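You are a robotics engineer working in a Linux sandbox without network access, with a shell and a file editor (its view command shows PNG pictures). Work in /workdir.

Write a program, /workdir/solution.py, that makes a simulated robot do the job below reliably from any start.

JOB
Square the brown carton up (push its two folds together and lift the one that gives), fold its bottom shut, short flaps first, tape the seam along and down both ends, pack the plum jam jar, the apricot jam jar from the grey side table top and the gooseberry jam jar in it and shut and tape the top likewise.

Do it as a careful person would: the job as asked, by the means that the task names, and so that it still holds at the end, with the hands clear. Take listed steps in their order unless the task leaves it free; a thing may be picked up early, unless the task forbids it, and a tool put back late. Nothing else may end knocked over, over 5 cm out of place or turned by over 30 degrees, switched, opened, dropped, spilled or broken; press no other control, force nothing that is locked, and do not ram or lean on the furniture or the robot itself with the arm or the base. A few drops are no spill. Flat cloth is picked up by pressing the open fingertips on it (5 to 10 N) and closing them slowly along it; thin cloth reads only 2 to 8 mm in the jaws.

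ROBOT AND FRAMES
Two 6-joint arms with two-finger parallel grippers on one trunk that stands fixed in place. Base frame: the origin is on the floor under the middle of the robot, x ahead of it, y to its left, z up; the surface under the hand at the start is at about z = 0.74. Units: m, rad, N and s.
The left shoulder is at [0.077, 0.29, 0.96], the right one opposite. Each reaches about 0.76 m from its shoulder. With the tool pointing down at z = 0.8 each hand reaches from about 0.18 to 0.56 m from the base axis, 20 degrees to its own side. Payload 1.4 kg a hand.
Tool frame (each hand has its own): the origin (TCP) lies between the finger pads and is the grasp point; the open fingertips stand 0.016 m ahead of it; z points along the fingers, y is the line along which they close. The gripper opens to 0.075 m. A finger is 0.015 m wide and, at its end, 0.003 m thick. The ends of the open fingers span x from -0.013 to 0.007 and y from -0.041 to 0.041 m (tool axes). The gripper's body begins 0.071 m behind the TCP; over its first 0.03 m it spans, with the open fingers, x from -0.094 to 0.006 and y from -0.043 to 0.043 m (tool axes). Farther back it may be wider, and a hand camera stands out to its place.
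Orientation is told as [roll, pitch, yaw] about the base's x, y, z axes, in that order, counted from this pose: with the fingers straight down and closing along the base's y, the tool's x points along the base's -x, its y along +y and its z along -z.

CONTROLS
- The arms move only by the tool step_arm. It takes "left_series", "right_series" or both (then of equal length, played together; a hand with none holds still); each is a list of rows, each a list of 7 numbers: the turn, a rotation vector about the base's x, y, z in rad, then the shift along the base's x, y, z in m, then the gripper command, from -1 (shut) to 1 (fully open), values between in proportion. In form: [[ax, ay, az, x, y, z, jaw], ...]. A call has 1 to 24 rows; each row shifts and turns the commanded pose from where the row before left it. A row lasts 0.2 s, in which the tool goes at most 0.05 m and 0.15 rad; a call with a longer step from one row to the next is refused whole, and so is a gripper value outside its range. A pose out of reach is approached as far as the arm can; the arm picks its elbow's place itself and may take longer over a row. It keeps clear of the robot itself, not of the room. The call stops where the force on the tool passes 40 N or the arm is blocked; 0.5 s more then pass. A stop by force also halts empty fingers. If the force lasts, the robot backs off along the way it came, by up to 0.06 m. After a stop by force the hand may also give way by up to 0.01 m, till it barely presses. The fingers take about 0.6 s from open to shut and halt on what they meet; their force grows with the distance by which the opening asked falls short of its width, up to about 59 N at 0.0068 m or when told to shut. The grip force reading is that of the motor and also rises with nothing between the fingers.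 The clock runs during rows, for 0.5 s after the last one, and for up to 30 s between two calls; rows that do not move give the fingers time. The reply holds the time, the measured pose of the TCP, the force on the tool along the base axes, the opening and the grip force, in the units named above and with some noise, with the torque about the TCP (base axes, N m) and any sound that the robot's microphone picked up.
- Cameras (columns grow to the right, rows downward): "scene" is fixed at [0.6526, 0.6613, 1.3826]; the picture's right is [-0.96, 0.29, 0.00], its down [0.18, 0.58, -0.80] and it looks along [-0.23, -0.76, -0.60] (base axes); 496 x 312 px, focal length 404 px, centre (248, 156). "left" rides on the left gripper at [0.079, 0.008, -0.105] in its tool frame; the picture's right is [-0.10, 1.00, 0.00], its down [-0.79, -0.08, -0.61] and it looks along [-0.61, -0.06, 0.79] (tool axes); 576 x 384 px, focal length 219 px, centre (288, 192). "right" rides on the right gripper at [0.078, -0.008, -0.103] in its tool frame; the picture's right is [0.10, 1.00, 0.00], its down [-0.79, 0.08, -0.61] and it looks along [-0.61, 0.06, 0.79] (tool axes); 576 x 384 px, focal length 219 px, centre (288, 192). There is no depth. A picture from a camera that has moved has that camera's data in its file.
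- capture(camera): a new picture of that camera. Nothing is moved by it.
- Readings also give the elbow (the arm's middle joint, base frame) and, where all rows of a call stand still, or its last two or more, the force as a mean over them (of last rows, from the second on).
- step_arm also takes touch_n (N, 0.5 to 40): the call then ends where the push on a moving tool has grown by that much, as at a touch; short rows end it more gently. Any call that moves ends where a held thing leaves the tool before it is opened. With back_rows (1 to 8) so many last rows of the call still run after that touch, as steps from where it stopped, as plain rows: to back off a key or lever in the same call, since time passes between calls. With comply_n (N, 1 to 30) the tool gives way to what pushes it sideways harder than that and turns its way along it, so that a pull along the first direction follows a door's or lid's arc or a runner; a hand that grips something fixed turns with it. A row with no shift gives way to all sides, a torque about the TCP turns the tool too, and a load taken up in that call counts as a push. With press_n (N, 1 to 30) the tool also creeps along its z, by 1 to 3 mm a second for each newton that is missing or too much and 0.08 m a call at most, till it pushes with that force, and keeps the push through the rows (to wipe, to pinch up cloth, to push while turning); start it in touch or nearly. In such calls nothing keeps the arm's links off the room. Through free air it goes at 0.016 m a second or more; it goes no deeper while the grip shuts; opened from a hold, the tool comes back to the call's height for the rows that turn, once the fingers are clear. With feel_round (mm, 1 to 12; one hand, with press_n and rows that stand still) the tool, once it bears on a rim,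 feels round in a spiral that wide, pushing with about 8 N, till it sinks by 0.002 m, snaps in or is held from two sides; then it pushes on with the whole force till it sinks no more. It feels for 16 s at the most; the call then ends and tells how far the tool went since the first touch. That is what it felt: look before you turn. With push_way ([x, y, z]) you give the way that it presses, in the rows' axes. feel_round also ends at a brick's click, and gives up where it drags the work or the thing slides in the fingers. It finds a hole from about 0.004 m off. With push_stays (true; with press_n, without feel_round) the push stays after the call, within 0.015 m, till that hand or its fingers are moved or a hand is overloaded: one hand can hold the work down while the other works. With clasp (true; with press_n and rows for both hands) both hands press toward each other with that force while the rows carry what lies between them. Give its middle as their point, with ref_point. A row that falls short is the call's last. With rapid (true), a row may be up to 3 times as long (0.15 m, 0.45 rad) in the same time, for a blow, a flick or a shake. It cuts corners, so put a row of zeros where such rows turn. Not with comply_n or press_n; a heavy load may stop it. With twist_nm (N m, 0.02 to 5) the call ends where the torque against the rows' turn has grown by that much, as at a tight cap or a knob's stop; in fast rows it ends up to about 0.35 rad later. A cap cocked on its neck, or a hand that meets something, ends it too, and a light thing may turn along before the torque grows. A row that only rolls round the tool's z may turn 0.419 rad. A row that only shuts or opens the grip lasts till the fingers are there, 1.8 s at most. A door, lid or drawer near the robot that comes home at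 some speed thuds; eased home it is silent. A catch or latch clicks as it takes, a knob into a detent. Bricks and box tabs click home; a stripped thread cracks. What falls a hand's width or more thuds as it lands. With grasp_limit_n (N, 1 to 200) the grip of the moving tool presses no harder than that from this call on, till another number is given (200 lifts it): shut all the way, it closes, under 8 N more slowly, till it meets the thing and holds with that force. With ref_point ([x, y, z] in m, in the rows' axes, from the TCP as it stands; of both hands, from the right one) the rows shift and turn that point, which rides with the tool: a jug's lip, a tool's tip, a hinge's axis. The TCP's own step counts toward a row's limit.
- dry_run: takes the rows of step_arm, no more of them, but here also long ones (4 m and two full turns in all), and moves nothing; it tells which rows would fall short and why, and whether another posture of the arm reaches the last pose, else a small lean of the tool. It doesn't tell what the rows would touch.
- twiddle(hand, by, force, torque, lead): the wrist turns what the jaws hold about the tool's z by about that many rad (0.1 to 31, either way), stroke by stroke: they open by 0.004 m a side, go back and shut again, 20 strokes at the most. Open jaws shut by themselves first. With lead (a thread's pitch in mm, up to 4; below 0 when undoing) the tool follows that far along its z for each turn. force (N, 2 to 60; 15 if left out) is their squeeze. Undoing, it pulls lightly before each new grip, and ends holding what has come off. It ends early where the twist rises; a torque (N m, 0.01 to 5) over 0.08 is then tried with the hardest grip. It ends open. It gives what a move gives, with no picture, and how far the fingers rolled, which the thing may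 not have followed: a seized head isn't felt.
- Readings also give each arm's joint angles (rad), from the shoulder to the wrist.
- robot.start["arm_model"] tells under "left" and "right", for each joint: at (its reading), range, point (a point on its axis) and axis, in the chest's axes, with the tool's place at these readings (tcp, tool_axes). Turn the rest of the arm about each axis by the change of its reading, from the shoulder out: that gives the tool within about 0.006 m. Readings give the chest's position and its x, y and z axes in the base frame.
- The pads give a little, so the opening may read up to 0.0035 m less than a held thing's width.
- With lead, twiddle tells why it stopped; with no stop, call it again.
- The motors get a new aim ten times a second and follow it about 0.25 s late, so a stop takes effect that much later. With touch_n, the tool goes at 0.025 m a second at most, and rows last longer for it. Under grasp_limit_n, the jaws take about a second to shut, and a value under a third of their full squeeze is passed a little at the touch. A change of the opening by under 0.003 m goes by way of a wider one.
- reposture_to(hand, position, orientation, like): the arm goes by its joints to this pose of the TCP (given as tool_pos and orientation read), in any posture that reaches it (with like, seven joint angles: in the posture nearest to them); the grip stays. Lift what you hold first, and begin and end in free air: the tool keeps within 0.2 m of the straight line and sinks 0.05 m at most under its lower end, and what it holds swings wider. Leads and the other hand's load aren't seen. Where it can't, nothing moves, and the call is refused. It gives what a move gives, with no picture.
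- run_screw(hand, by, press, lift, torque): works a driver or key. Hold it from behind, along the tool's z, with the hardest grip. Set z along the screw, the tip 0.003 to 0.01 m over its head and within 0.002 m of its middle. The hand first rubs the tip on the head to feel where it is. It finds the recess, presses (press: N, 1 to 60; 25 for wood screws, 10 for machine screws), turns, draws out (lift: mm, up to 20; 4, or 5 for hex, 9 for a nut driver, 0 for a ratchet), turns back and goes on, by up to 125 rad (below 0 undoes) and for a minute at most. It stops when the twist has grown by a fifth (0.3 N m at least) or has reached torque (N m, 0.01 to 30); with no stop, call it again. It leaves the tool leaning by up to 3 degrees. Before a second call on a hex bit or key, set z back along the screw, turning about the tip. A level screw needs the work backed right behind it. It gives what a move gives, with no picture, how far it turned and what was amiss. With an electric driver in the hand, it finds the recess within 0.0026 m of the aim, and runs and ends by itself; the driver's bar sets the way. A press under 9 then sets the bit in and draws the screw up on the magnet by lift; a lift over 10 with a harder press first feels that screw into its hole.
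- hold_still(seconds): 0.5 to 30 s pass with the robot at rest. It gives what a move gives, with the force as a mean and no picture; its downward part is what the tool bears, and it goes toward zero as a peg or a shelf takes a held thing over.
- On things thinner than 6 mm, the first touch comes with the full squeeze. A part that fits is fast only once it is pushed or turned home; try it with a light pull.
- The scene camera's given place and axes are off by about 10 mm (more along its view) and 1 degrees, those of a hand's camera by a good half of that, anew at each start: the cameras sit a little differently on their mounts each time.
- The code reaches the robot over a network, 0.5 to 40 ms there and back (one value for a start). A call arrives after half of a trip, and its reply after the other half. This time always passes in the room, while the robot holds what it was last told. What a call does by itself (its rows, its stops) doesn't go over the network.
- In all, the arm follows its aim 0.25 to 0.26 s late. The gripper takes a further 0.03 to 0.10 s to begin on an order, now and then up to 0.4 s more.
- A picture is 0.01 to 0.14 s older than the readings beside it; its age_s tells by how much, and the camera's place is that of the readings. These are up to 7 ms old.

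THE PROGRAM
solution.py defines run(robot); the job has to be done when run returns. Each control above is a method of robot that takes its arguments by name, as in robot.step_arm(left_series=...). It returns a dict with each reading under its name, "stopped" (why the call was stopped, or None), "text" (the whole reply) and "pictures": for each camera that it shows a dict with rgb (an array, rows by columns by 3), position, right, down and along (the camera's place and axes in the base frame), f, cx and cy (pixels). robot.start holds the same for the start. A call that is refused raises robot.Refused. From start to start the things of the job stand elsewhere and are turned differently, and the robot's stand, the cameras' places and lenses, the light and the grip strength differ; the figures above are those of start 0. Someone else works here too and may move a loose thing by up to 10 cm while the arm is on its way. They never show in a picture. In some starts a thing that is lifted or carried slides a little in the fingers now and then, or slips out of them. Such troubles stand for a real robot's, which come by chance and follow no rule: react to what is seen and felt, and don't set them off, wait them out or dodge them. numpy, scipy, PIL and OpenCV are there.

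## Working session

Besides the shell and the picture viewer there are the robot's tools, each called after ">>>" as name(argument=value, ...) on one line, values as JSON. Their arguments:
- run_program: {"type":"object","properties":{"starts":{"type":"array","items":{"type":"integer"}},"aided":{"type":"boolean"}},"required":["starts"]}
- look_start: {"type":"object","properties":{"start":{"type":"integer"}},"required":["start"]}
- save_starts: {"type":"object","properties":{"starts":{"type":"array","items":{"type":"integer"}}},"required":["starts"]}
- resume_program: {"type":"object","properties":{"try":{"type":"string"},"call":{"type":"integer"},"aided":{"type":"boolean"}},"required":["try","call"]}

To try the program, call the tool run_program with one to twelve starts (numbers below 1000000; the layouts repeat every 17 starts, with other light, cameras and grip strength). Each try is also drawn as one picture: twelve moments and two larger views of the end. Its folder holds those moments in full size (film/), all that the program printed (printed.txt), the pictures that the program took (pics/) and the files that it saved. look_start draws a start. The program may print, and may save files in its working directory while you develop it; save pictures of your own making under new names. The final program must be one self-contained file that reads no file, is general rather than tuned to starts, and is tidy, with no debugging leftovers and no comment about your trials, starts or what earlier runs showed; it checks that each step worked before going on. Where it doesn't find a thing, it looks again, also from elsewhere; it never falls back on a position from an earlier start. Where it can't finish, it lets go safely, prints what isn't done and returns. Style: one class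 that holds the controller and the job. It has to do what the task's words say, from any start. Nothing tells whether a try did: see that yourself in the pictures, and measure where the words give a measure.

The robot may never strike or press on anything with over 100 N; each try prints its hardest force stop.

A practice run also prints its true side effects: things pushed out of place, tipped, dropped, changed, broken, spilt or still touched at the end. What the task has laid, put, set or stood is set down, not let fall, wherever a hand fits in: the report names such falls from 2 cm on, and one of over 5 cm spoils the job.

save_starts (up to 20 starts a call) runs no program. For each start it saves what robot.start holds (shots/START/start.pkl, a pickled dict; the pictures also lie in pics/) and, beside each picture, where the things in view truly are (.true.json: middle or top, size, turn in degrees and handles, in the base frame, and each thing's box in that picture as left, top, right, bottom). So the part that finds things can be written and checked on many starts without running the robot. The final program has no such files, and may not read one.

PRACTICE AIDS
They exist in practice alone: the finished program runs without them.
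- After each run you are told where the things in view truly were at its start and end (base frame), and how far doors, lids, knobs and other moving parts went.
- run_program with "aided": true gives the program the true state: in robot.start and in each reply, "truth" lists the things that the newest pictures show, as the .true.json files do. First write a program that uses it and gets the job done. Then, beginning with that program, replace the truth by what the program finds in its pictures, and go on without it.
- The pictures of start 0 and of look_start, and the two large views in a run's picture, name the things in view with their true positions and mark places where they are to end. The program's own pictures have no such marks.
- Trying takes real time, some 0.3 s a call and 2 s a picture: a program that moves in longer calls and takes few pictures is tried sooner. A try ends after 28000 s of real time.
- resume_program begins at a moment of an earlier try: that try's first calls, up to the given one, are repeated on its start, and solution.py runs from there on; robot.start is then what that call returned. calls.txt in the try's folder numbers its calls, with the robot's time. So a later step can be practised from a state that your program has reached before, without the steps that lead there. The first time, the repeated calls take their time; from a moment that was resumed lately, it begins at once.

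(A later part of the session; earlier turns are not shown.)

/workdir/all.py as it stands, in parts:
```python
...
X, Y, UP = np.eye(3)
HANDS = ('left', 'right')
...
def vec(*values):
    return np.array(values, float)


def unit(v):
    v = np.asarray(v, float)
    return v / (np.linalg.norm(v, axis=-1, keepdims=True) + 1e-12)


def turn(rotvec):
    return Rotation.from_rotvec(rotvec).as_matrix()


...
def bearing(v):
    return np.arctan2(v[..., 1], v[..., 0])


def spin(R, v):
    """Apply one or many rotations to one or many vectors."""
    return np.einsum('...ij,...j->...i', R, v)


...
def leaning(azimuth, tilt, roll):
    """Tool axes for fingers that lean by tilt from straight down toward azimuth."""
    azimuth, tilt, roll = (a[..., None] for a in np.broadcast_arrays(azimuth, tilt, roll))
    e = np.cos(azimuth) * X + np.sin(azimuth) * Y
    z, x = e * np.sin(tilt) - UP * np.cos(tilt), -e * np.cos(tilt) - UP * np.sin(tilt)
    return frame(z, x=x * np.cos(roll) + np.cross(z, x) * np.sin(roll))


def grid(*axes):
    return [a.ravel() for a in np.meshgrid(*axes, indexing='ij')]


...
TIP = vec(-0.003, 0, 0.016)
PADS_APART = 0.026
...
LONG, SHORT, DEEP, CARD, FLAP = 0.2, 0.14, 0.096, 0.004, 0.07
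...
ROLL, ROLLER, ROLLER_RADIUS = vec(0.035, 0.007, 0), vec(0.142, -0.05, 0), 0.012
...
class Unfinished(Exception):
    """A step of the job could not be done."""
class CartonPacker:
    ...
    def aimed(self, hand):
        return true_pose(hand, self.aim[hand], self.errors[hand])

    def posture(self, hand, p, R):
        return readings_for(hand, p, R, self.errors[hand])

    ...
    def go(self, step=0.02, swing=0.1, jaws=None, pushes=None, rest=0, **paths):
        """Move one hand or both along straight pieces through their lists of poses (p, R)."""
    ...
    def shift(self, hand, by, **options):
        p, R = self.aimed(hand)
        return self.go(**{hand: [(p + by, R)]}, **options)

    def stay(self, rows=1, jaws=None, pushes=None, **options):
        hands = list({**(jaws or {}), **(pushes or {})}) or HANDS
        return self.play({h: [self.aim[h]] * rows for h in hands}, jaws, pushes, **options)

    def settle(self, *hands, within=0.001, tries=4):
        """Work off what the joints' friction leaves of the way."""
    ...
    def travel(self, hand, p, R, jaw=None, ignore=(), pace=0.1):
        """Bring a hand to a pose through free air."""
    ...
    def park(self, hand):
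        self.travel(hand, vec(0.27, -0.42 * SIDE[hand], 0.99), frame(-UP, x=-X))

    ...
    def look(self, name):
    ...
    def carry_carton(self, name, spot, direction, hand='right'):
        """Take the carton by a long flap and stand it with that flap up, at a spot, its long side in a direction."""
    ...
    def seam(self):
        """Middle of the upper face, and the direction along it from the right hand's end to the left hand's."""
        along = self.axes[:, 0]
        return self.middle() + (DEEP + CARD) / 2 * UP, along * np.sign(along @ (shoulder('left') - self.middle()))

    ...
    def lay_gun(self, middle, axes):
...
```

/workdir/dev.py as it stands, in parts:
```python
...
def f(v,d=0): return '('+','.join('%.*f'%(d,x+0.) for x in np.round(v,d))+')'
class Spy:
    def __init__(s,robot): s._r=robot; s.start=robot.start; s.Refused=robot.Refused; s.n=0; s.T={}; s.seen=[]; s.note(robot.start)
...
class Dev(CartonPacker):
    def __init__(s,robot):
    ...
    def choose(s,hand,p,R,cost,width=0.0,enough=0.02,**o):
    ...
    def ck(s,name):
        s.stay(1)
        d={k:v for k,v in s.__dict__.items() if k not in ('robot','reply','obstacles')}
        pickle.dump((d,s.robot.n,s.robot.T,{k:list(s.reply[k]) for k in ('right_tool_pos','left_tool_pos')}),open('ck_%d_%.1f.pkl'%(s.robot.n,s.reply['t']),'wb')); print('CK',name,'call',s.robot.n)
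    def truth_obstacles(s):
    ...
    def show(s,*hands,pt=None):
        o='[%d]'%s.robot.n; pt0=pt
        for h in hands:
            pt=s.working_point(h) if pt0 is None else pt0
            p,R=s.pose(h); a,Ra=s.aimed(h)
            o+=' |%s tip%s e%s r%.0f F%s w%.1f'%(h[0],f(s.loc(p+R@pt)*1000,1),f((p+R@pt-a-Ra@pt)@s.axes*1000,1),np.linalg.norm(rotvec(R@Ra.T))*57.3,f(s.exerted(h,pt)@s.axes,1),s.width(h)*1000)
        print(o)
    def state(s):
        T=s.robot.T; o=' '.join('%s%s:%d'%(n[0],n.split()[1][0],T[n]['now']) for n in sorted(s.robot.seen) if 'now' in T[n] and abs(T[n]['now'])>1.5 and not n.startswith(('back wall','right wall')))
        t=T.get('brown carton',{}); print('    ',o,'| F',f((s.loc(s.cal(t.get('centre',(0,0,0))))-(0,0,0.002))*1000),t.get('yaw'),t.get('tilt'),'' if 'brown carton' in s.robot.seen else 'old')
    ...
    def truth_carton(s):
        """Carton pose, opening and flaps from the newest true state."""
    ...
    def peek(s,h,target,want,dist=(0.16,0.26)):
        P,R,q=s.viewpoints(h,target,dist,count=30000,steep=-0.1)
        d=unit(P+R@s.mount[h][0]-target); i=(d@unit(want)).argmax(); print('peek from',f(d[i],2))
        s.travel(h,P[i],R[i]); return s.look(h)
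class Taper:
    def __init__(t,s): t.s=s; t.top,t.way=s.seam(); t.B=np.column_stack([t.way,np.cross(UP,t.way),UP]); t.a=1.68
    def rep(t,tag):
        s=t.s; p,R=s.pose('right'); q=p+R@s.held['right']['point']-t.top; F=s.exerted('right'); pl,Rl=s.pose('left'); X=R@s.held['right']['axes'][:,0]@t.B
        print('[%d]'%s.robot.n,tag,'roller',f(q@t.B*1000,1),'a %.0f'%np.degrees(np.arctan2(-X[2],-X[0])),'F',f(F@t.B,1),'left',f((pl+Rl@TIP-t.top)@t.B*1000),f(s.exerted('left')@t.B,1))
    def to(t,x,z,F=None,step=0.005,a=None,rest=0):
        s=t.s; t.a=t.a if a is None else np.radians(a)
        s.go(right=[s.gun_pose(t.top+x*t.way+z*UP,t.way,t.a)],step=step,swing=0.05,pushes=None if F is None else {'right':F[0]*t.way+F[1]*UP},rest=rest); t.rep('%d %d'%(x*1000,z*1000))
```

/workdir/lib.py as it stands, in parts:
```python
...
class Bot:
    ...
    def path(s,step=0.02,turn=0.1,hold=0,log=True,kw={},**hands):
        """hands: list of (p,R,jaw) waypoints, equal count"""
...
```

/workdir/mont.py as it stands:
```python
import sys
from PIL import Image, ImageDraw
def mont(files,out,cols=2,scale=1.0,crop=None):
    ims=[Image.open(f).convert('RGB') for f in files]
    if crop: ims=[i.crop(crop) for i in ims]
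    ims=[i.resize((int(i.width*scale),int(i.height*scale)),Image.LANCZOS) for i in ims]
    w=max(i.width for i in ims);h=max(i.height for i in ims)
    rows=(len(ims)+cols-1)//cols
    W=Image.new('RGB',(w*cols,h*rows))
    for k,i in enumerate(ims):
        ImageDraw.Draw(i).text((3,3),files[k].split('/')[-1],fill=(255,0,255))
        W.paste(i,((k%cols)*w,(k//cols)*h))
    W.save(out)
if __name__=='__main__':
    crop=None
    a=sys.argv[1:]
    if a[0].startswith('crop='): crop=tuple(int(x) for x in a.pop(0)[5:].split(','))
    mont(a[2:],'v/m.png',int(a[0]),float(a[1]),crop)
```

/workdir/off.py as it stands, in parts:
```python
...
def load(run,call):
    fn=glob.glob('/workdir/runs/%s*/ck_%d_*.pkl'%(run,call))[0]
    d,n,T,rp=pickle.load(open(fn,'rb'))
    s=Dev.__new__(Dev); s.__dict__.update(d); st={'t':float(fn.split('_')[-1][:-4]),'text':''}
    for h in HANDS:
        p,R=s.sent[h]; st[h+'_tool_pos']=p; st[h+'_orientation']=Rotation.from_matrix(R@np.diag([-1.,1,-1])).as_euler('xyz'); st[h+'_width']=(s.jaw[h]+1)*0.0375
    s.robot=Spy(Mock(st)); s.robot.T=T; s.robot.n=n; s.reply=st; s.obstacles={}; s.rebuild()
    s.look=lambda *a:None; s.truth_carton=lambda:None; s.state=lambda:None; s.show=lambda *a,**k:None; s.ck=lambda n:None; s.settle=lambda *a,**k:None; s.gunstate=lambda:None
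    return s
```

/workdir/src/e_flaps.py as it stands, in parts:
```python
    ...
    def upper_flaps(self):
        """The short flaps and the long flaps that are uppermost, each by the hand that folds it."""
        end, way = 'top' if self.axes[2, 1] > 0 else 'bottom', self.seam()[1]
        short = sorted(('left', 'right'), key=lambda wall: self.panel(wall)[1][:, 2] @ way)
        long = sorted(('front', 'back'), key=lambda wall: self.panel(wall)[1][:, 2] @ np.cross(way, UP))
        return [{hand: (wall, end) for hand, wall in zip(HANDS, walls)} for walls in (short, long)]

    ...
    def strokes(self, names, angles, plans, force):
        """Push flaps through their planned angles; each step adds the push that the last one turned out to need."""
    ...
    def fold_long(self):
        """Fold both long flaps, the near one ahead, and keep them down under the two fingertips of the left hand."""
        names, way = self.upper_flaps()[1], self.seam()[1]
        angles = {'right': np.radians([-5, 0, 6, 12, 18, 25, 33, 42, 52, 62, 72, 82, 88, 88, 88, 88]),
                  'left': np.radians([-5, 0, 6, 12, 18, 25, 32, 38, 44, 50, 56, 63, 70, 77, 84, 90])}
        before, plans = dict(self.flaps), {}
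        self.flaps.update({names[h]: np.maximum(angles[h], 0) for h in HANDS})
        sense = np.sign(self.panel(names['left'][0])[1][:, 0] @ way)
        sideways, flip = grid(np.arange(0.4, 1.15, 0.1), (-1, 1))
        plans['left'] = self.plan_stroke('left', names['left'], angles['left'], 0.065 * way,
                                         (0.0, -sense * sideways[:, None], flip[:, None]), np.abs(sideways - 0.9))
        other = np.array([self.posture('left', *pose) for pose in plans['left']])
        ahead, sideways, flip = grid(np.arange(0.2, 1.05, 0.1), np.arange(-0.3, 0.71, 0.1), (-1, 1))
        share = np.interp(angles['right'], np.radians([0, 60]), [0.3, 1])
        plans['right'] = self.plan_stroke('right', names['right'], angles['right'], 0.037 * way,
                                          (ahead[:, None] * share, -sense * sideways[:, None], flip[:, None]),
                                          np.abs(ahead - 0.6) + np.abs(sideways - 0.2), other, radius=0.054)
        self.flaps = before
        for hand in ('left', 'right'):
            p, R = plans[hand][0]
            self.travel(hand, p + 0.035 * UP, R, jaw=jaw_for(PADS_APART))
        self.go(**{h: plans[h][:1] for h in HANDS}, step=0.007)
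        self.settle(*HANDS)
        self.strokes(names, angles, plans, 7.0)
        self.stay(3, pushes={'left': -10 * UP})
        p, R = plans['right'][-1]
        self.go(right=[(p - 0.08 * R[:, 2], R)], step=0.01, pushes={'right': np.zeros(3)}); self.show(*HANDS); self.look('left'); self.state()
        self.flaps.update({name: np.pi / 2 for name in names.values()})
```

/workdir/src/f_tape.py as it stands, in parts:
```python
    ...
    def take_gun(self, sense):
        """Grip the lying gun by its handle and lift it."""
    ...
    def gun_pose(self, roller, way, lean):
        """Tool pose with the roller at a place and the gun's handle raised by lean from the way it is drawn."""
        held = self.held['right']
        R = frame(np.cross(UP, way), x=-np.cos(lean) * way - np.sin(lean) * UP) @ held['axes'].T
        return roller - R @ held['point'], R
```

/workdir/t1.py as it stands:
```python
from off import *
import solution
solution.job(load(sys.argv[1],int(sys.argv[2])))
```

>>> resume_program(try="045_start2", call=296, aided=true)

```text
start 2: the program ran to its end; ended at 534 s after 22 calls; force stops 0; side effects: jam tape gun is still touched; picture: runs/047_start2/film.png
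truly, at the start (base frame, m): plum jam jar middle [0.383, 0.275, 0.771], turned 109.0 degrees; brown carton inside top [0.395, 0.121, 0.813], turned -103.0 degrees; apricot jam jar middle [0.593, 0.385, 0.771], turned 123.0 degrees; gooseberry jam jar middle [0.34, 0.402, 0.771], turned 23.0 degrees; brown carton back bottom flap middle [0.323, -0.006, 0.751], turned to 0.0 degrees (shut 90.0, open 0.0); brown carton right bottom flap middle [0.32, -0.036, 0.744], turned to -0.0 degrees (shut 90.0, open 0.0); brown carton back wall middle [0.404, -0.025, 0.751], turned to 178.0 degrees (shut 90.0, open 0.0); brown carton right wall middle [0.398, -0.055, 0.744], turned to 2.0 degrees (shut 90.0, open 0.0); brown carton front bottom flap middle [0.355, 0.13, 0.742], turned to 0.0 degrees (shut 90.0, open 0.0); brown carton left bottom flap middle [0.365, 0.158, 0.748], turned to 0.0 degrees (shut 90.0, open 0.0); brown carton back top flap middle [0.486, -0.044, 0.751], turned to 0.0 degrees (shut 90.0, open 0.0); brown carton right top flap middle [0.475, -0.073, 0.744], turned to -0.0 degrees (shut 90.0, open 0.0); brown carton left wall middle [0.443, 0.14, 0.748], turned to 2.0 degrees (shut 90.0, open 0.0); brown carton front top flap middle [0.518, 0.092, 0.742], turned to 0.0 degrees (shut 90.0, open 0.0); brown carton left top flap middle [0.521, 0.122, 0.748], turned to 0.0 degrees (shut 90.0, open 0.0); red tape gun middle [0.439, -0.239, 0.769], turned 8.0 degrees
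truly, at the end (base frame, m): brown carton middle [0.427, -0.138, 0.859], turned -45.0 degrees; brown carton inside top [0.478, -0.087, 0.901], turned -45.0 degrees; apricot jam jar middle [0.593, 0.385, 0.771], turned 123.0 degrees; gooseberry jam jar middle [0.34, 0.402, 0.771], turned 23.0 degrees; red tape gun middle [0.533, -0.141, 1.054], turned 107.0 degrees; brown carton back bottom flap middle [0.509, -0.066, 0.907], turned to 89.7 degrees (shut 90.0, open 0.0); brown carton left bottom flap middle [0.433, -0.043, 0.901], turned to 93.2 degrees (shut 90.0, open 0.0); brown carton right bottom flap middle [0.528, -0.135, 0.903], turned to 90.7 degrees (shut 90.0, open 0.0); brown carton front bottom flap middle [0.453, -0.112, 0.907], turned to 90.4 degrees (shut 90.0, open 0.0); brown carton back wall middle [0.534, -0.041, 0.859], turned to 92.8 degrees (shut 90.0, open 0.0); brown carton left wall middle [0.409, -0.017, 0.859], turned to 87.2 degrees (shut 90.0, open 0.0); brown carton right wall middle [0.553, -0.162, 0.859], turned to 87.2 degrees (shut 90.0, open 0.0); brown carton back top flap middle [0.533, -0.042, 0.775], turned to 1.6 degrees (shut 90.0, open 0.0); brown carton right top flap middle [0.552, -0.162, 0.779], turned to -0.0 degrees (shut 90.0, open 0.0); brown carton front top flap middle [0.428, -0.137, 0.775], turned to 0.7 degrees (shut 90.0, open 0.0); carton leaflet middle [0.682, 0.099, 0.873], turned -85.0 degrees
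truly, parts that move: brown carton back bottom flap turns from 90 (shut) to 0 (open) degrees: 0 at the start, 0 to 89.8 on the way, 89.7 at the end; brown carton right bottom flap turns from 90 (shut) to 0 (open) degrees: -0 at the start, -0 to 90.7 on the way, 90.7 at the end; brown carton back wall turns from 90 (shut) to 0 (open) degrees: 178 at the start, 92.8 to 178 on the way, 92.8 at the end; brown carton right wall turns from 90 (shut) to 0 (open) degrees: 2 at the start, 2 to 87.2 on the way, 87.2 at the end; brown carton front bottom flap turns from 90 (shut) to 0 (open) degrees: 0 at the start, 0 to 90.4 on the way, 90.4 at the end; brown carton left bottom flap turns from 90 (shut) to 0 (open) degrees: 0 at the start, 0 to 93.2 on the way, 93.2 at the end; brown carton back top flap turns from 90 (shut) to 0 (open) degrees: 0 at the start, 0 to 1.6 on the way, 1.6 at the end; brown carton right top flap turns from 90 (shut) to 0 (open) degrees: -0 at the start, -0 to -0 on the way, -0 at the end
[297] -122 -55 roller (-120.6,0.8,-54.8) a 97 F (0.0,-0.3,0.7) left (62,-10,5) (1.4,1.1,-8.4)
[298] -116 -55 roller (-112.9,0.6,-53.8) a 97 F (3.7,0.3,0.2) left (62,-9,5) (1.4,1.1,-8.4)
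[299] -116 -30 roller (-112.5,-0.4,-26.5) a 97 F (3.6,0.2,1.0) left (62,-9,5) (1.4,1.1,-8.4)
[300] -116 -10 roller (-111.2,-0.8,-6.2) a 97 F (3.5,0.6,0.8) left (62,-9,5) (1.3,1.1,-8.5)
[301] -116 5 roller (-110.8,-0.9,10.5) a 97 F (1.5,0.0,0.0) left (62,-9,5) (1.3,1.1,-8.5)
[302] -110 16 roller (-99.2,-1.3,21.1) a 98 F (-0.1,0.5,0.2) left (62,-9,5) (1.3,1.1,-8.5)
[303] -96 15 roller (-85.1,1.3,19.4) a 98 F (0.2,-0.6,-0.9) left (62,-9,5) (1.3,1.1,-8.5)
   [304] heard: rip
[304] -94 12 roller (-84.0,-0.3,17.1) a 98 F (0.2,-0.4,-5.6) left (62,-9,5) (1.3,1.1,-8.4)
   [305] heard: rip
[305] -70 12 roller (-61.6,0.1,17.0) a 98 F (0.3,-0.1,-5.0) left (62,-9,5) (1.3,1.1,-8.4)
   [306] heard: rip
[306] -40 12 roller (-31.1,0.9,17.2) a 97 F (0.4,-0.1,-4.4) left (62,-9,5) (1.3,1.1,-8.4)
   [307] heard: rip
[307] -10 12 roller (-1.8,0.7,16.8) a 97 F (0.5,-0.7,-5.0) left (62,-9,5) (1.3,1.1,-8.4)
     bb:89 fb:90 lb:93 lw:87 ls:7 rb:90 | F (0,0,1) -46.0 90 
CK half call 311
     bb:89 fb:90 lb:93 lw:87 rb:90 | F (2,0,2) -45.0 90 
peek from (0.36,0.79,0.49)
     bb:89 bt:1 fb:90 lb:93 lw:87 rb:90 | F (3,0,1) -45.0 90 
['red tape gun']
```

```bash
cd /workdir; python3 mont.py 2 1.3 $(ls runs/047_start2/pics/*left.png | tail -2)
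```

```text
(no output)
```

View /workdir/v/m.png

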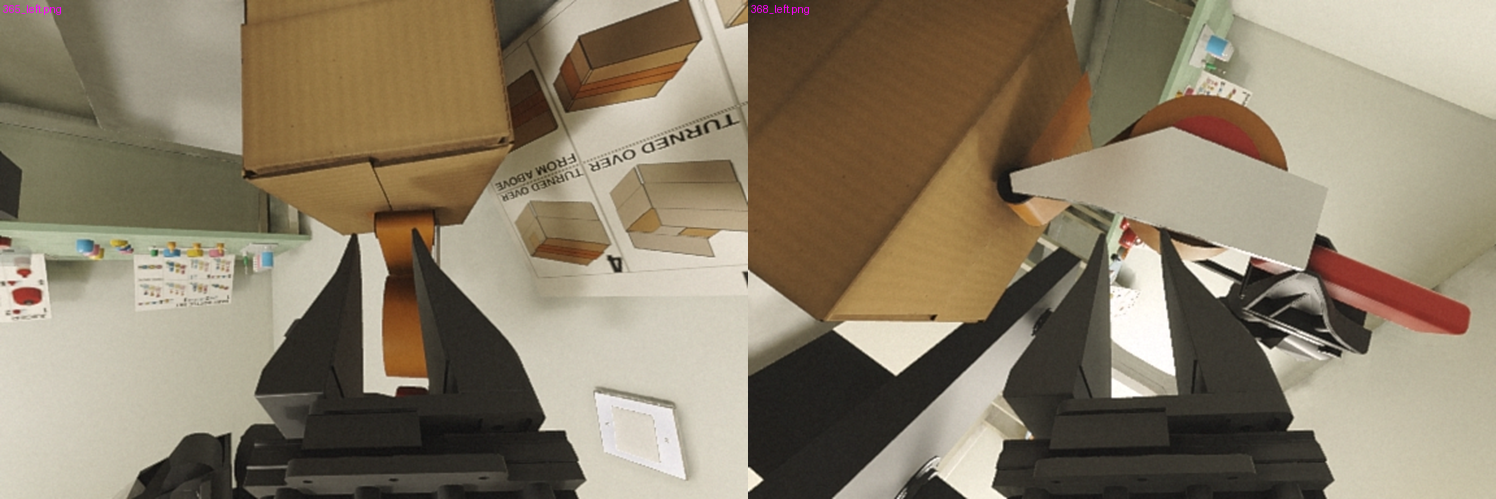

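```bash
cd /workdir; cat > solution.py <<'EOF'
import sys; sys.path.insert(0,'/workdir')
from dev import *
def job(s):
    t=Taper(s); to=t.to; L=LONG/2+CARD; r=ROLLER_RADIUS
    s.stay(2,pushes={'left':-13*UP-2*t.way})
    to(-L-r-0.006,-0.055); s.settle('right'); to(-L-r,-0.055,(6,0),rest=5)
    for z in (-0.04,-0.025,-0.01): to(-L-r,z,(6,0.5))
    to(-L-r,0.003,(4,0.5),0.003); to(-L-r*0.7,r,(1,0),0.003); to(-L-0.005,r+0.003,(0.5,-1),0.003); to(-L+0.0,r,(0.5,-5),0.002)
    for x in (-0.07,-0.04): to(x,r,(0.5,-5))
    to(-0.03,r,(0.5,-2));to(-0.01,r,(0.5,-2))
    s.shift('left',-0.06*s.aimed('left')[1][:,2],pushes={'left':0*UP},step=0.008); s.look('left'); s.state()
    s.park('left'); s.ck('half')
    for x in (0.03,0.06,0.09): to(x,r+0.004,(0.5,-5),a=96-(x-0.0)*300)
    to(L-0.008,r+0.004,(0.5,-2),a=55); to(L+r,r,(0,0)); s.look('scene'); s.state(); s.ck('corner')
    to(L+r,-0.02,(0,-0.5),a=50); to(L+r-0.002,-0.05,(0,-0.5),a=48); s.look('scene'); s.state(); s.ck('down')
    to(L+r-0.002,-0.05,a=58); to(L+r-0.002,-0.05,a=66); s.look('scene'); s.state()
    to(L+r+0.05,-0.03,(0,0),a=66); to(L+r+0.08,0.03,(0,0),a=70); s.look('scene'); s.state(); s.ck('off')
def run(robot): job(Dev(robot))
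EOF
python3 t1.py 045 296 | tail -3
```

```text
[321] 114 -50 roller (114.4,-24.5,-12.1) a 66 F (0.0,0.1,-3.5) left (522,-205,68) (-0.2,0.1,-1.5)
[322] 166 -30 roller (172.3,-24.3,5.9) a 67 F (-0.1,-0.8,-4.0) left (522,-205,68) (-0.2,0.1,-1.5)
[323] 196 30 roller (203.2,-21.7,72.0) a 72 F (0.0,-2.2,-4.9) left (522,-205,68) (-0.2,0.1,-1.5)
```

>>> resume_program(try="045_start2", call=296, aided=true)

```text
start 2: the program ran to its end; ended at 563 s after 37 calls; force stops 0; side effects: jam tape gun is still touched; picture: runs/048_start2/film.png
truly, at the start (base frame, m): plum jam jar middle [0.383, 0.275, 0.771], turned 109.0 degrees; brown carton inside top [0.395, 0.121, 0.813], turned -103.0 degrees; apricot jam jar middle [0.593, 0.385, 0.771], turned 123.0 degrees; gooseberry jam jar middle [0.34, 0.402, 0.771], turned 23.0 degrees; brown carton back bottom flap middle [0.323, -0.006, 0.751], turned to 0.0 degrees (shut 90.0, open 0.0); brown carton right bottom flap middle [0.32, -0.036, 0.744], turned to -0.0 degrees (shut 90.0, open 0.0); brown carton back wall middle [0.404, -0.025, 0.751], turned to 178.0 degrees (shut 90.0, open 0.0); brown carton right wall middle [0.398, -0.055, 0.744], turned to 2.0 degrees (shut 90.0, open 0.0); brown carton front bottom flap middle [0.355, 0.13, 0.742], turned to 0.0 degrees (shut 90.0, open 0.0); brown carton left bottom flap middle [0.365, 0.158, 0.748], turned to 0.0 degrees (shut 90.0, open 0.0); brown carton back top flap middle [0.486, -0.044, 0.751], turned to 0.0 degrees (shut 90.0, open 0.0); brown carton right top flap middle [0.475, -0.073, 0.744], turned to -0.0 degrees (shut 90.0, open 0.0); brown carton left wall middle [0.443, 0.14, 0.748], turned to 2.0 degrees (shut 90.0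, open 0.0); brown carton front top flap middle [0.518, 0.092, 0.742], turned to 0.0 degrees (shut 90.0, open 0.0); brown carton left top flap middle [0.521, 0.122, 0.748], turned to 0.0 degrees (shut 90.0, open 0.0); red tape gun middle [0.439, -0.239, 0.769], turned 8.0 degrees
truly, at the end (base frame, m): brown carton middle [0.418, -0.114, 0.859], turned -37.0 degrees; plum jam jar middle [0.389, 0.307, 0.771], turned 109.0 degrees; brown carton inside top [0.461, -0.056, 0.901], turned -37.0 degrees; apricot jam jar middle [0.593, 0.385, 0.771], turned 123.0 degrees; gooseberry jam jar middle [0.34, 0.402, 0.771], turned 23.0 degrees; red tape gun middle [0.345, 0.052, 1.079], turned -37.0 degrees; brown carton left bottom flap middle [0.409, -0.02, 0.901], turned to 93.4 degrees (shut 90.0, open 0.0); brown carton left wall middle [0.382, 0.003, 0.859], turned to 87.2 degrees (shut 90.0, open 0.0); brown carton back bottom flap middle [0.488, -0.031, 0.907], turned to 90.2 degrees (shut 90.0, open 0.0); brown carton front bottom flap middle [0.439, -0.085, 0.907], turned to 90.4 degrees (shut 90.0, open 0.0); brown carton back wall middle [0.509, -0.003, 0.859], turned to 92.8 degrees (shut 90.0, open 0.0); brown carton right bottom flap middle [0.517, -0.097, 0.903], turned to 90.5 degrees (shut 90.0, open 0.0); brown carton right wall middle [0.545, -0.119, 0.859], turned to 87.2 degrees (shut 90.0, open 0.0); brown carton front top flap middle [0.418, -0.113, 0.775], turned to 1.3 degrees (shut 90.0, open 0.0); brown carton right top flap middle [0.545, -0.119, 0.779], turned to -0.0 degrees (shut 90.0, open 0.0)
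truly, parts that move: brown carton back bottom flap turns from 90 (shut) to 0 (open) degrees: 0 at the start, 0 to 90.3 on the way, 90.2 at the end; brown carton right bottom flap turns from 90 (shut) to 0 (open) degrees: -0 at the start, -0 to 90.8 on the way, 90.5 at the end; brown carton back wall turns from 90 (shut) to 0 (open) degrees: 178 at the start, 92.8 to 178 on the way, 92.8 at the end; brown carton right wall turns from 90 (shut) to 0 (open) degrees: 2 at the start, 2 to 87.2 on the way, 87.2 at the end; brown carton front bottom flap turns from 90 (shut) to 0 (open) degrees: 0 at the start, 0 to 90.4 on the way, 90.4 at the end; brown carton left bottom flap turns from 90 (shut) to 0 (open) degrees: 0 at the start, 0 to 93.4 on the way, 93.4 at the end; brown carton back top flap turns from 90 (shut) to 0 (open) degrees: 0 at the start, 0 to 0 on the way, 0 at the end; brown carton right top flap turns from 90 (shut) to 0 (open) degrees: -0 at the start, -0 to -0 on the way, -0 at the end
,-26.7) a 98 F (5.0,0.9,1.1) left (60,-9,4) (0.1,1.0,-10.9)
[302] -116 -10 roller (-102.5,2.7,-11.8) a 99 F (4.9,0.8,1.3) left (59,-9,4) (0.1,1.0,-10.9)
   [303] heard: rip
[303] -116 3 roller (-103.8,1.4,3.2) a 99 F (2.9,0.7,0.5) left (60,-9,4) (0.0,0.9,-11.0)
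[304] -112 12 roller (-105.1,3.3,10.5) a 98 F (0.5,-0.8,-0.1) left (60,-9,4) (0.2,0.9,-10.8)
[305] -109 15 roller (-105.1,4.2,11.7) a 97 F (0.5,-0.8,-0.3) left (60,-9,4) (0.2,0.9,-10.8)
[306] -104 12 roller (-106.5,13.1,-12.6) a 97 F (1.8,0.2,-0.3) left (60,-9,4) (0.2,0.9,-10.8)
   [307] heard: rip
[307] -70 12 roller (-104.1,12.8,-15.6) a 93 F (4.3,-0.2,-0.1) left (59,-9,4) (0.2,0.9,-10.9)
[308] -40 12 roller (-97.2,11.5,-10.3) a 90 F (6.2,-0.8,-0.7) left (58,-9,5) (0.6,0.9,-10.6)
   [309] heard: rip
[309] -30 12 roller (-95.9,0.8,8.4) a 88 F (6.5,-0.5,-0.3) left (58,-9,5) (0.6,0.9,-10.6)
   [310] heard: rip
[310] -10 12 roller (-11.0,-4.1,18.6) a 96 F (0.4,2.2,-0.8) left (59,-8,4) (0.7,0.9,-10.4)
   [311] heard: snap, rip
     bb:90 fb:90 lb:93 lw:87 ls:7 rb:90 | F (22,0,2) -45.0 90 
CK half call 315
   [316] heard: rip, rip
[316] 30 16 roller (31.8,1.1,17.5) a 87 F (0.5,-1.7,-6.2) left (519,-205,65) (0.3,0.1,-0.6)
   [317] heard: rip
[317] 60 16 roller (60.0,1.4,17.3) a 78 F (0.7,-1.3,-5.8) left (519,-205,65) (0.2,0.1,-0.6)
   [318] heard: rip, rip
[318] 90 16 roller (89.2,1.4,16.9) a 69 F (0.6,-1.0,-5.7) left (519,-205,66) (0.2,0.1,-0.7)
[319] 96 16 roller (97.9,-0.3,18.3) a 55 F (0.2,-0.7,-2.6) left (519,-205,66) (0.2,0.1,-0.7)
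[320] 116 12 roller (115.0,-2.7,19.8) a 54 F (-0.1,-1.3,-1.7) left (519,-205,66) (0.2,0.1,-0.5)
     bb:90 fb:90 lb:93 lw:87 rb:90 | F (22,0,2) -45.0 90 
CK corner call 322
[323] 116 -20 roller (115.1,-18.2,16.9) a 49 F (-0.2,-1.5,-5.0) left (519,-205,66) (0.2,0.1,-0.5)
[324] 114 -50 roller (114.5,-31.0,14.2) a 47 F (-1.0,-4.1,-8.8) left (519,-205,66) (0.2,0.1,-0.5)
     bb:90 fb:90 lb:93 lw:87 rb:90 | F (22,0,2) -45.0 90 
CK down call 326
[327] 114 -50 roller (110.1,-34.0,16.1) a 56 F (0.1,-3.4,-8.0) left (519,-205,66) (0.2,0.1,-0.6)
[328] 114 -50 roller (109.6,-37.3,16.8) a 64 F (0.2,-3.8,-7.8) left (519,-205,66) (0.2,0.1,-0.6)
     bb:90 fb:90 lb:93 lw:87 rb:90 | F (22,0,2) -45.0 90 
   [330] heard: snap
[330] 166 -30 roller (168.6,-1.9,-23.5) a 66 F (-0.5,-2.8,-2.4) left (519,-205,66) (0.2,0.1,-0.7)
[331] 196 30 roller (198.1,2.2,28.6) a 70 F (-0.1,-1.8,-1.4) left (519,-205,66) (0.2,0.1,-0.7)
     bb:90 fb:90 lb:93 lw:87 rb:90 | F (26,0,12) -37.0 90 
CK off call 333
```

```bash
cd /workdir; head -12 runs/048_start2/printed.txt; cat > solution.py <<'EOF'
import sys; sys.path.insert(0,'/workdir')
from dev import *
def job(s):
    s.look('scene'); s.truth_carton(); s.lay_gun(vec(0.36,-0.315,0.769),turn(-np.pi/2*UP)); s.park('right'); top,way=s.seam(); ac=np.cross(way,UP)
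    s.peek('left',top+0.07*way,way*0.7+0.7*UP,(0.15,0.22)); s.park('left')
    s.peek('right',top-0.09*way,-way*0.7+0.5*UP-0.4*ac,(0.15,0.22)); s.look('scene')
    s.peek('right',top,UP-0.5*ac,(0.15,0.25))
def run(robot): job(Dev(robot))
EOF

```

```text
[298] -122 -55 roller (-120.8,0.8,-54.4) a 97 F (0.1,-0.3,0.7) left (60,-9,4) (0.0,1.0,-10.9)
[299] -116 -55 roller (-110.6,1.7,-54.5) a 98 F (5.6,-0.2,0.3) left (60,-9,4) (0.0,1.0,-10.9)
   [300] heard: rip
[300] -116 -40 roller (-104.2,2.9,-39.1) a 98 F (5.1,0.1,1.3) left (60,-9,4) (0.1,1.0,-10.9)
   [301] heard: rip
[301] -116 -25 roller (-103.6,1.9,-26.7) a 98 F (5.0,0.9,1.1) left (60,-9,4) (0.1,1.0,-10.9)
[302] -116 -10 roller (-102.5,2.7,-11.8) a 99 F (4.9,0.8,1.3) left (59,-9,4) (0.1,1.0,-10.9)
   [303] heard: rip
[303] -116 3 roller (-103.8,1.4,3.2) a 99 F (2.9,0.7,0.5) left (60,-9,4) (0.0,0.9,-11.0)
[304] -112 12 roller (-105.1,3.3,10.5) a 98 F (0.5,-0.8,-0.1) left (60,-9,4) (0.2,0.9,-10.8)
[305] -109 15 roller (-105.1,4.2,11.7) a 97 F (0.5,-0.8,-0.3) left (60,-9,4) (0.2,0.9,-10.8)
[306] -104 12 roller (-106.5,13.1,-12.6) a 97 F (1.8,0.2,-0.3) left (60,-9,4) (0.2,0.9,-10.8)
```

>>> resume_program(try="048_start2", call=333, aided=true)

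```text
start 2: the program ran to its end; ended at 603 s after 20 calls; force stops 0; side effects: none; picture: runs/049_start2/film.png
truly, at the start (base frame, m): plum jam jar middle [0.383, 0.275, 0.771], turned 109.0 degrees; brown carton inside top [0.395, 0.121, 0.813], turned -103.0 degrees; apricot jam jar middle [0.593, 0.385, 0.771], turned 123.0 degrees; gooseberry jam jar middle [0.34, 0.402, 0.771], turned 23.0 degrees; brown carton back bottom flap middle [0.323, -0.006, 0.751], turned to 0.0 degrees (shut 90.0, open 0.0); brown carton right bottom flap middle [0.32, -0.036, 0.744], turned to -0.0 degrees (shut 90.0, open 0.0); brown carton back wall middle [0.404, -0.025, 0.751], turned to 178.0 degrees (shut 90.0, open 0.0); brown carton right wall middle [0.398, -0.055, 0.744], turned to 2.0 degrees (shut 90.0, open 0.0); brown carton front bottom flap middle [0.355, 0.13, 0.742], turned to 0.0 degrees (shut 90.0, open 0.0); brown carton left bottom flap middle [0.365, 0.158, 0.748], turned to 0.0 degrees (shut 90.0, open 0.0); brown carton back top flap middle [0.486, -0.044, 0.751], turned to 0.0 degrees (shut 90.0, open 0.0); brown carton right top flap middle [0.475, -0.073, 0.744], turned to -0.0 degrees (shut 90.0, open 0.0); brown carton left wall middle [0.443, 0.14, 0.748], turned to 2.0 degrees (shut 90.0, open 0.0); brown carton front top flap middle [0.518, 0.092, 0.742], turned to 0.0 degrees (shut 90.0, open 0.0); brown carton left top flap middle [0.521, 0.122, 0.748], turned to 0.0 degrees (shut 90.0, open 0.0); red tape gun middle [0.439, -0.239, 0.769], turned 8.0 degrees
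truly, at the end (base frame, m): brown carton middle [0.418, -0.114, 0.859], turned -37.0 degrees; plum jam jar middle [0.389, 0.307, 0.771], turned 109.0 degrees; brown carton inside top [0.461, -0.056, 0.901], turned -37.0 degrees; apricot jam jar middle [0.593, 0.385, 0.771], turned 123.0 degrees; gooseberry jam jar middle [0.34, 0.402, 0.771], turned 23.0 degrees; brown carton left bottom flap middle [0.409, -0.02, 0.901], turned to 93.4 degrees (shut 90.0, open 0.0); brown carton front bottom flap middle [0.439, -0.085, 0.907], turned to 90.4 degrees (shut 90.0, open 0.0); brown carton back bottom flap middle [0.488, -0.031, 0.907], turned to 90.2 degrees (shut 90.0, open 0.0); brown carton right bottom flap middle [0.517, -0.097, 0.903], turned to 90.5 degrees (shut 90.0, open 0.0); brown carton left wall middle [0.382, 0.003, 0.859], turned to 87.2 degrees (shut 90.0, open 0.0); brown carton back wall middle [0.509, -0.003, 0.859], turned to 92.8 degrees (shut 90.0, open 0.0); brown carton right wall middle [0.545, -0.119, 0.859], turned to 87.2 degrees (shut 90.0, open 0.0); brown carton left top flap middle [0.382, 0.002, 0.779], turned to 1.1 degrees (shut 90.0, open 0.0); brown carton front top flap middle [0.418, -0.113, 0.775], turned to 1.3 degrees (shut 90.0, open 0.0); brown carton back top flap middle [0.508, -0.003, 0.775], turned to 1.2 degrees (shut 90.0, open 0.0); brown carton right top flap middle [0.545, -0.119, 0.779], turned to -0.0 degrees (shut 90.0, open 0.0)
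truly, parts that move: brown carton back bottom flap turns from 90 (shut) to 0 (open) degrees: 0 at the start, 0 to 90.3 on the way, 90.2 at the end; brown carton right bottom flap turns from 90 (shut) to 0 (open) degrees: -0 at the start, -0 to 90.8 on the way, 90.5 at the end; brown carton back wall turns from 90 (shut) to 0 (open) degrees: 178 at the start, 92.8 to 178 on the way, 92.8 at the end; brown carton right wall turns from 90 (shut) to 0 (open) degrees: 2 at the start, 2 to 87.2 on the way, 87.2 at the end; brown carton front bottom flap turns from 90 (shut) to 0 (open) degrees: 0 at the start, 0 to 90.4 on the way, 90.4 at the end; brown carton left bottom flap turns from 90 (shut) to 0 (open) degrees: 0 at the start, 0 to 93.4 on the way, 93.4 at the end; brown carton back top flap turns from 90 (shut) to 0 (open) degrees: 0 at the start, 0 to 1.2 on the way, 1.2 at the end; brown carton right top flap turns from 90 (shut) to 0 (open) degrees: -0 at the start, -0 to -0 on the way, -0 at the end
     truth 11 res 1.0 moved (-9,27,0) (0.1,0.0,9.4) open 87.2 fb:90 rb:90 bb:90 lb:93
peek from (-0.56,0.44,0.70)
peek from (0.26,-0.80,0.54)
peek from (-0.27,-0.35,0.90)
```

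```bash
cd /workdir; python3 mont.py 3 1.0 $(ls runs/049_start2/pics/*left.png) $(ls runs/049_start2/pics/*right.png)
```

```text
(no output)
```

View /workdir/v/m.png

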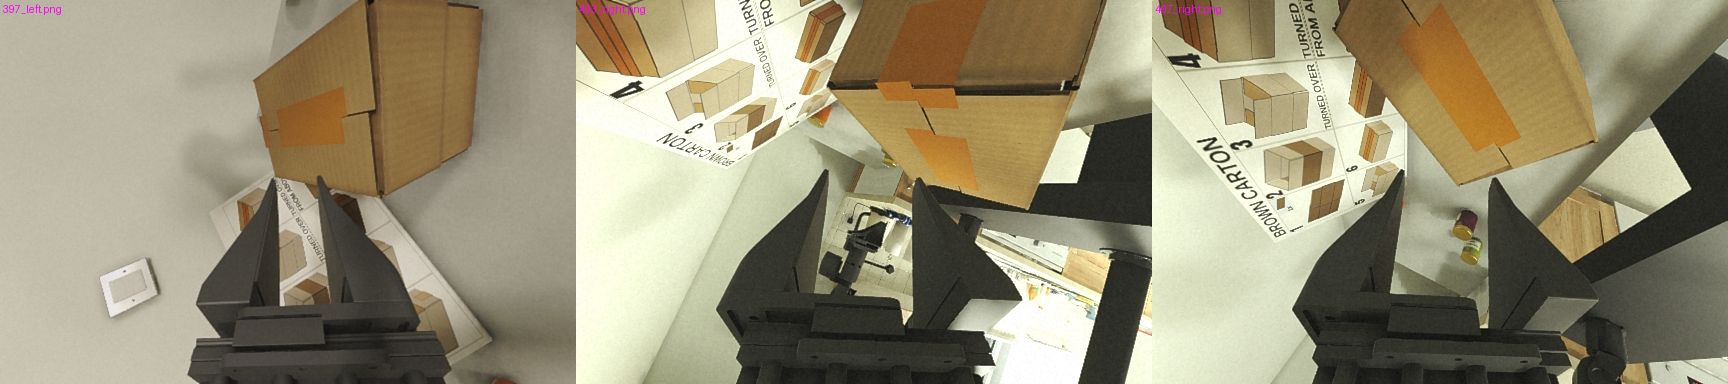

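```bash
cd /workdir; cat >> src/f_tape.py <<'EOF'

    def roller(self):
        p, R = self.pose('right')
        return p + R @ self.held['right']['point']

    def plan_steadying(self, top, way, gun_postures):
        """Poses that bring one pad of the left hand down on the far flap, clear of the passing gun."""
        across = np.cross(way, UP)
        azimuth, tilt, roll, along = grid(bearing(-across) + np.arange(-0.2, 0.91, 0.1), np.arange(0.6, 1.15, 0.1),
                                          (-np.pi / 2, np.pi / 2), (0.0, 0.02, 0.04, 0.06, 0.075))
        R = leaning(azimuth, tilt, roll)
        upper = np.sign(R[:, 2, 1, None]) * Y * 0.0375
        p = top + along[:, None] * way + 0.052 * across - spin(R, TIP + upper)
        lower = (p + spin(R, TIP - upper * 1.1) - top) @ across - 0.01 * np.abs(R[:, :, 0] @ across)
        p = np.repeat(p[:, None], len(gun_postures), 1)
        i = self.choose('left', p, R[:, None], 9 * (lower < SHORT / 2 + CARD + 0.004) + 3 * np.abs(along - 0.04), 0.075, 0.02,
                        ignore=['carton'], other=gun_postures)
        if i is None:
            raise Unfinished('the left hand cannot steady the carton beside the gun')
        print('steady',f(np.r_[azimuth[i]-bearing(-across),tilt[i],roll[i],along[i],lower[i]],3))
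        return [(p[i, 0] + 0.02 * UP + 0.012 * across, R[i]), (p[i, 0] + 0.008 * UP, R[i]), (p[i, 0], R[i])]

    def tape_seam(self):
        """Draw one strip up the end wall, along the seam and down the other end wall."""
        top, way = self.seam()
        radius, half, press = ROLLER_RADIUS, LONG / 2 + CARD, 6.0

        def pose(x, z, lean):
            return self.gun_pose(top + x * way + z * UP, way, np.radians(lean))

        def draw(x, z, lean, push=None, step=0.005, rest=0, counter=None):
            pushes = {} if push is None else {'right': push[0] * way + push[1] * UP}
            paths = {'right': [pose(x, z, lean)]}
            if counter is not None:
                pushes['left'], paths['left'] = counter[0] * way + counter[1] * UP, [self.aimed('left')]
            self.go(**paths, step=step, swing=0.05, pushes=pushes, rest=rest); Taper(self,top,way).rep('%d %d'%(x*1000,z*1000))
            return (self.roller() - top) @ way, (self.roller() - top) @ UP

        ahead = [(-0.03, radius, 90), (0.01, radius, 80), (0.05, radius, 68), (half, radius, 50), (half + radius, -0.05, 48), (half + 0.04, -0.04, 62)]
        steadying = self.plan_steadying(top, way, np.array([self.posture('right', *pose(*a)) for a in ahead]))
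        start = -half - radius
        self.travel('right', *pose(start - 0.02, -0.05, 97))
        draw(start - 0.006, -0.05, 97)
        self.settle('right')
        draw(start, -0.05, 97, (press, 0), rest=4, counter=(-2, -19))
        wall = draw(start, -0.003, 97, (press, 1))[0]
        draw(wall + 0.002, radius + 0.008, 97, (1.2, 0), 0.003)
        edge = wall + radius
        draw(edge + 0.006, radius + 0.008, 97, (0.3, 0), 0.003, counter=(0, -12))
        draw(edge + 0.008, radius, 97, (0.3, -press), 0.002)
        level = draw(-0.03, radius, 90)[1]; self.ck('half')
        self.shift('left', -0.04 * self.aimed('left')[1][:, 2], step=0.008, pushes={'left': np.zeros(3)})
        self.travel('left', *steadying[0], jaw=1.0)
        self.go(left=steadying[1:], step=0.004)
        self.stay(3, pushes={'left': -11 * UP})
        edge += 2 * half
        draw(edge - 0.03, level, 58)
        draw(edge - 0.002, level, 49); self.ck('edge')
        draw(edge + radius + 0.005, level - 0.003, 48, (0, -1), 0.003)
        draw(edge + radius + 0.002, level - radius - 0.006, 47, (0, -0.5), 0.003)
        draw(edge + radius, level - radius - 0.008, 47, (-press, -0.5), 0.001, rest=2, counter=(3, -11))
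        wall = draw(edge + radius, level - radius - 0.045, 47, (-press, -1))[0]; self.ck('down')
        draw(wall, level - radius - 0.045, 56)
        draw(wall, level - radius - 0.045, 63)
        draw(wall + 0.002, level - radius - 0.045, 60, (0, 0), 0.001, rest=2, counter=(0, -11))
        draw(wall + 0.05, level - radius - 0.035, 60)
        self.go(left=steadying[1::-1], step=0.006, pushes={'left': np.zeros(3)})
EOF
python3 - <<'EOF'
s=open('/workdir/src/e_flaps.py').read()
i=s.index("        self.strokes(names, angles, plans, 7.0)")
s=s[:i]+'''        self.strokes(names, angles, {h: plans[h][:13] for h in HANDS}, 7.0)
        p, R = plans['right'][-1]
        self.go(right=[(p - 0.08 * R[:, 2], R)], step=0.01, pushes={'right': np.zeros(3)})
        p, R = plans['left'][-1]
        turns = turn(np.arange(0, 0.6, 0.05)[:, None] * unit(np.cross(R[:, 2], -UP))) @ R
        places = p + R @ TIP - turns @ TIP
        i = self.choose('left', places[:, None], turns[:, None], 3 * np.abs(turns[:, 2, 2] + 0.89), PADS_APART, ignore=['carton', 'arm']); print('steep',np.arccos(-turns[i,2,2]))
        self.go(left=plans['left'][13:], step=0.004, pushes={'left': -11 * UP})
        self.go(left=[(places[i], turns[i])], swing=0.05); self.show(*HANDS); self.look('left'); self.state()
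        self.flaps.update({name: np.pi / 2 for name in names.values()})
'''
open('/workdir/src/e_flaps.py','w').write(s)
d=open('/workdir/dev.py').read()
d=d.replace("def __init__(t,s): t.s=s; t.top,t.way=s.seam();","def __init__(t,s,*a): t.s=s; t.top,t.way=a or s.seam();")
open('/workdir/dev.py','w').write(d)
EOF
cat > solution.py <<'EOF'
import sys; sys.path.insert(0,'/workdir')
from dev import *
def job(s):
    short,long=s.upper_flaps()
    s.carry_carton(long['right'],vec(0.47,-0.08),np.radians(150)); s.park('right'); s.look('scene'); s.truth_carton(); s.truth_obstacles(); s.ck('moved')
    s.fold_long(); s.ck('long')
    s.take_gun(1); s.look('scene'); s.truth_carton(); s.ck('ready')
    s.tape_seam(); s.look('scene'); s.truth_carton(); s.ck('taped')
    s.lay_gun(vec(0.36,-0.315,0.769),turn(-np.pi/2*UP)); s.park('right'); top,way=s.seam(); ac=np.cross(way,UP)
    s.peek('left',top+0.07*way,way*0.7+0.7*UP,(0.15,0.22)); s.park('left')
    s.peek('right',top-0.09*way,-way*0.7+0.5*UP-0.4*ac,(0.15,0.22)); s.look('scene'); s.truth_carton(); s.ck('seen')
def run(robot): job(Dev(robot))
EOF
sed -i 's/s.gunstate=lambda:None/s.gunstate=lambda:None; s.peek=lambda *a:None; Taper.rep=lambda *a:None/' off.py; python3 t1.py 044 234
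```

```text
carry 0.2999999999999997 0.0 1 0.0 0.38266371834192014
stroke left ('back', 'bottom') (0.0,0.8,-1.0)
stroke right ('front', 'bottom') (0.6,0.1,1.0)
steep 0.4492925898910128
steady (0.300,1.100,-1.571,0.075,0.083)
```

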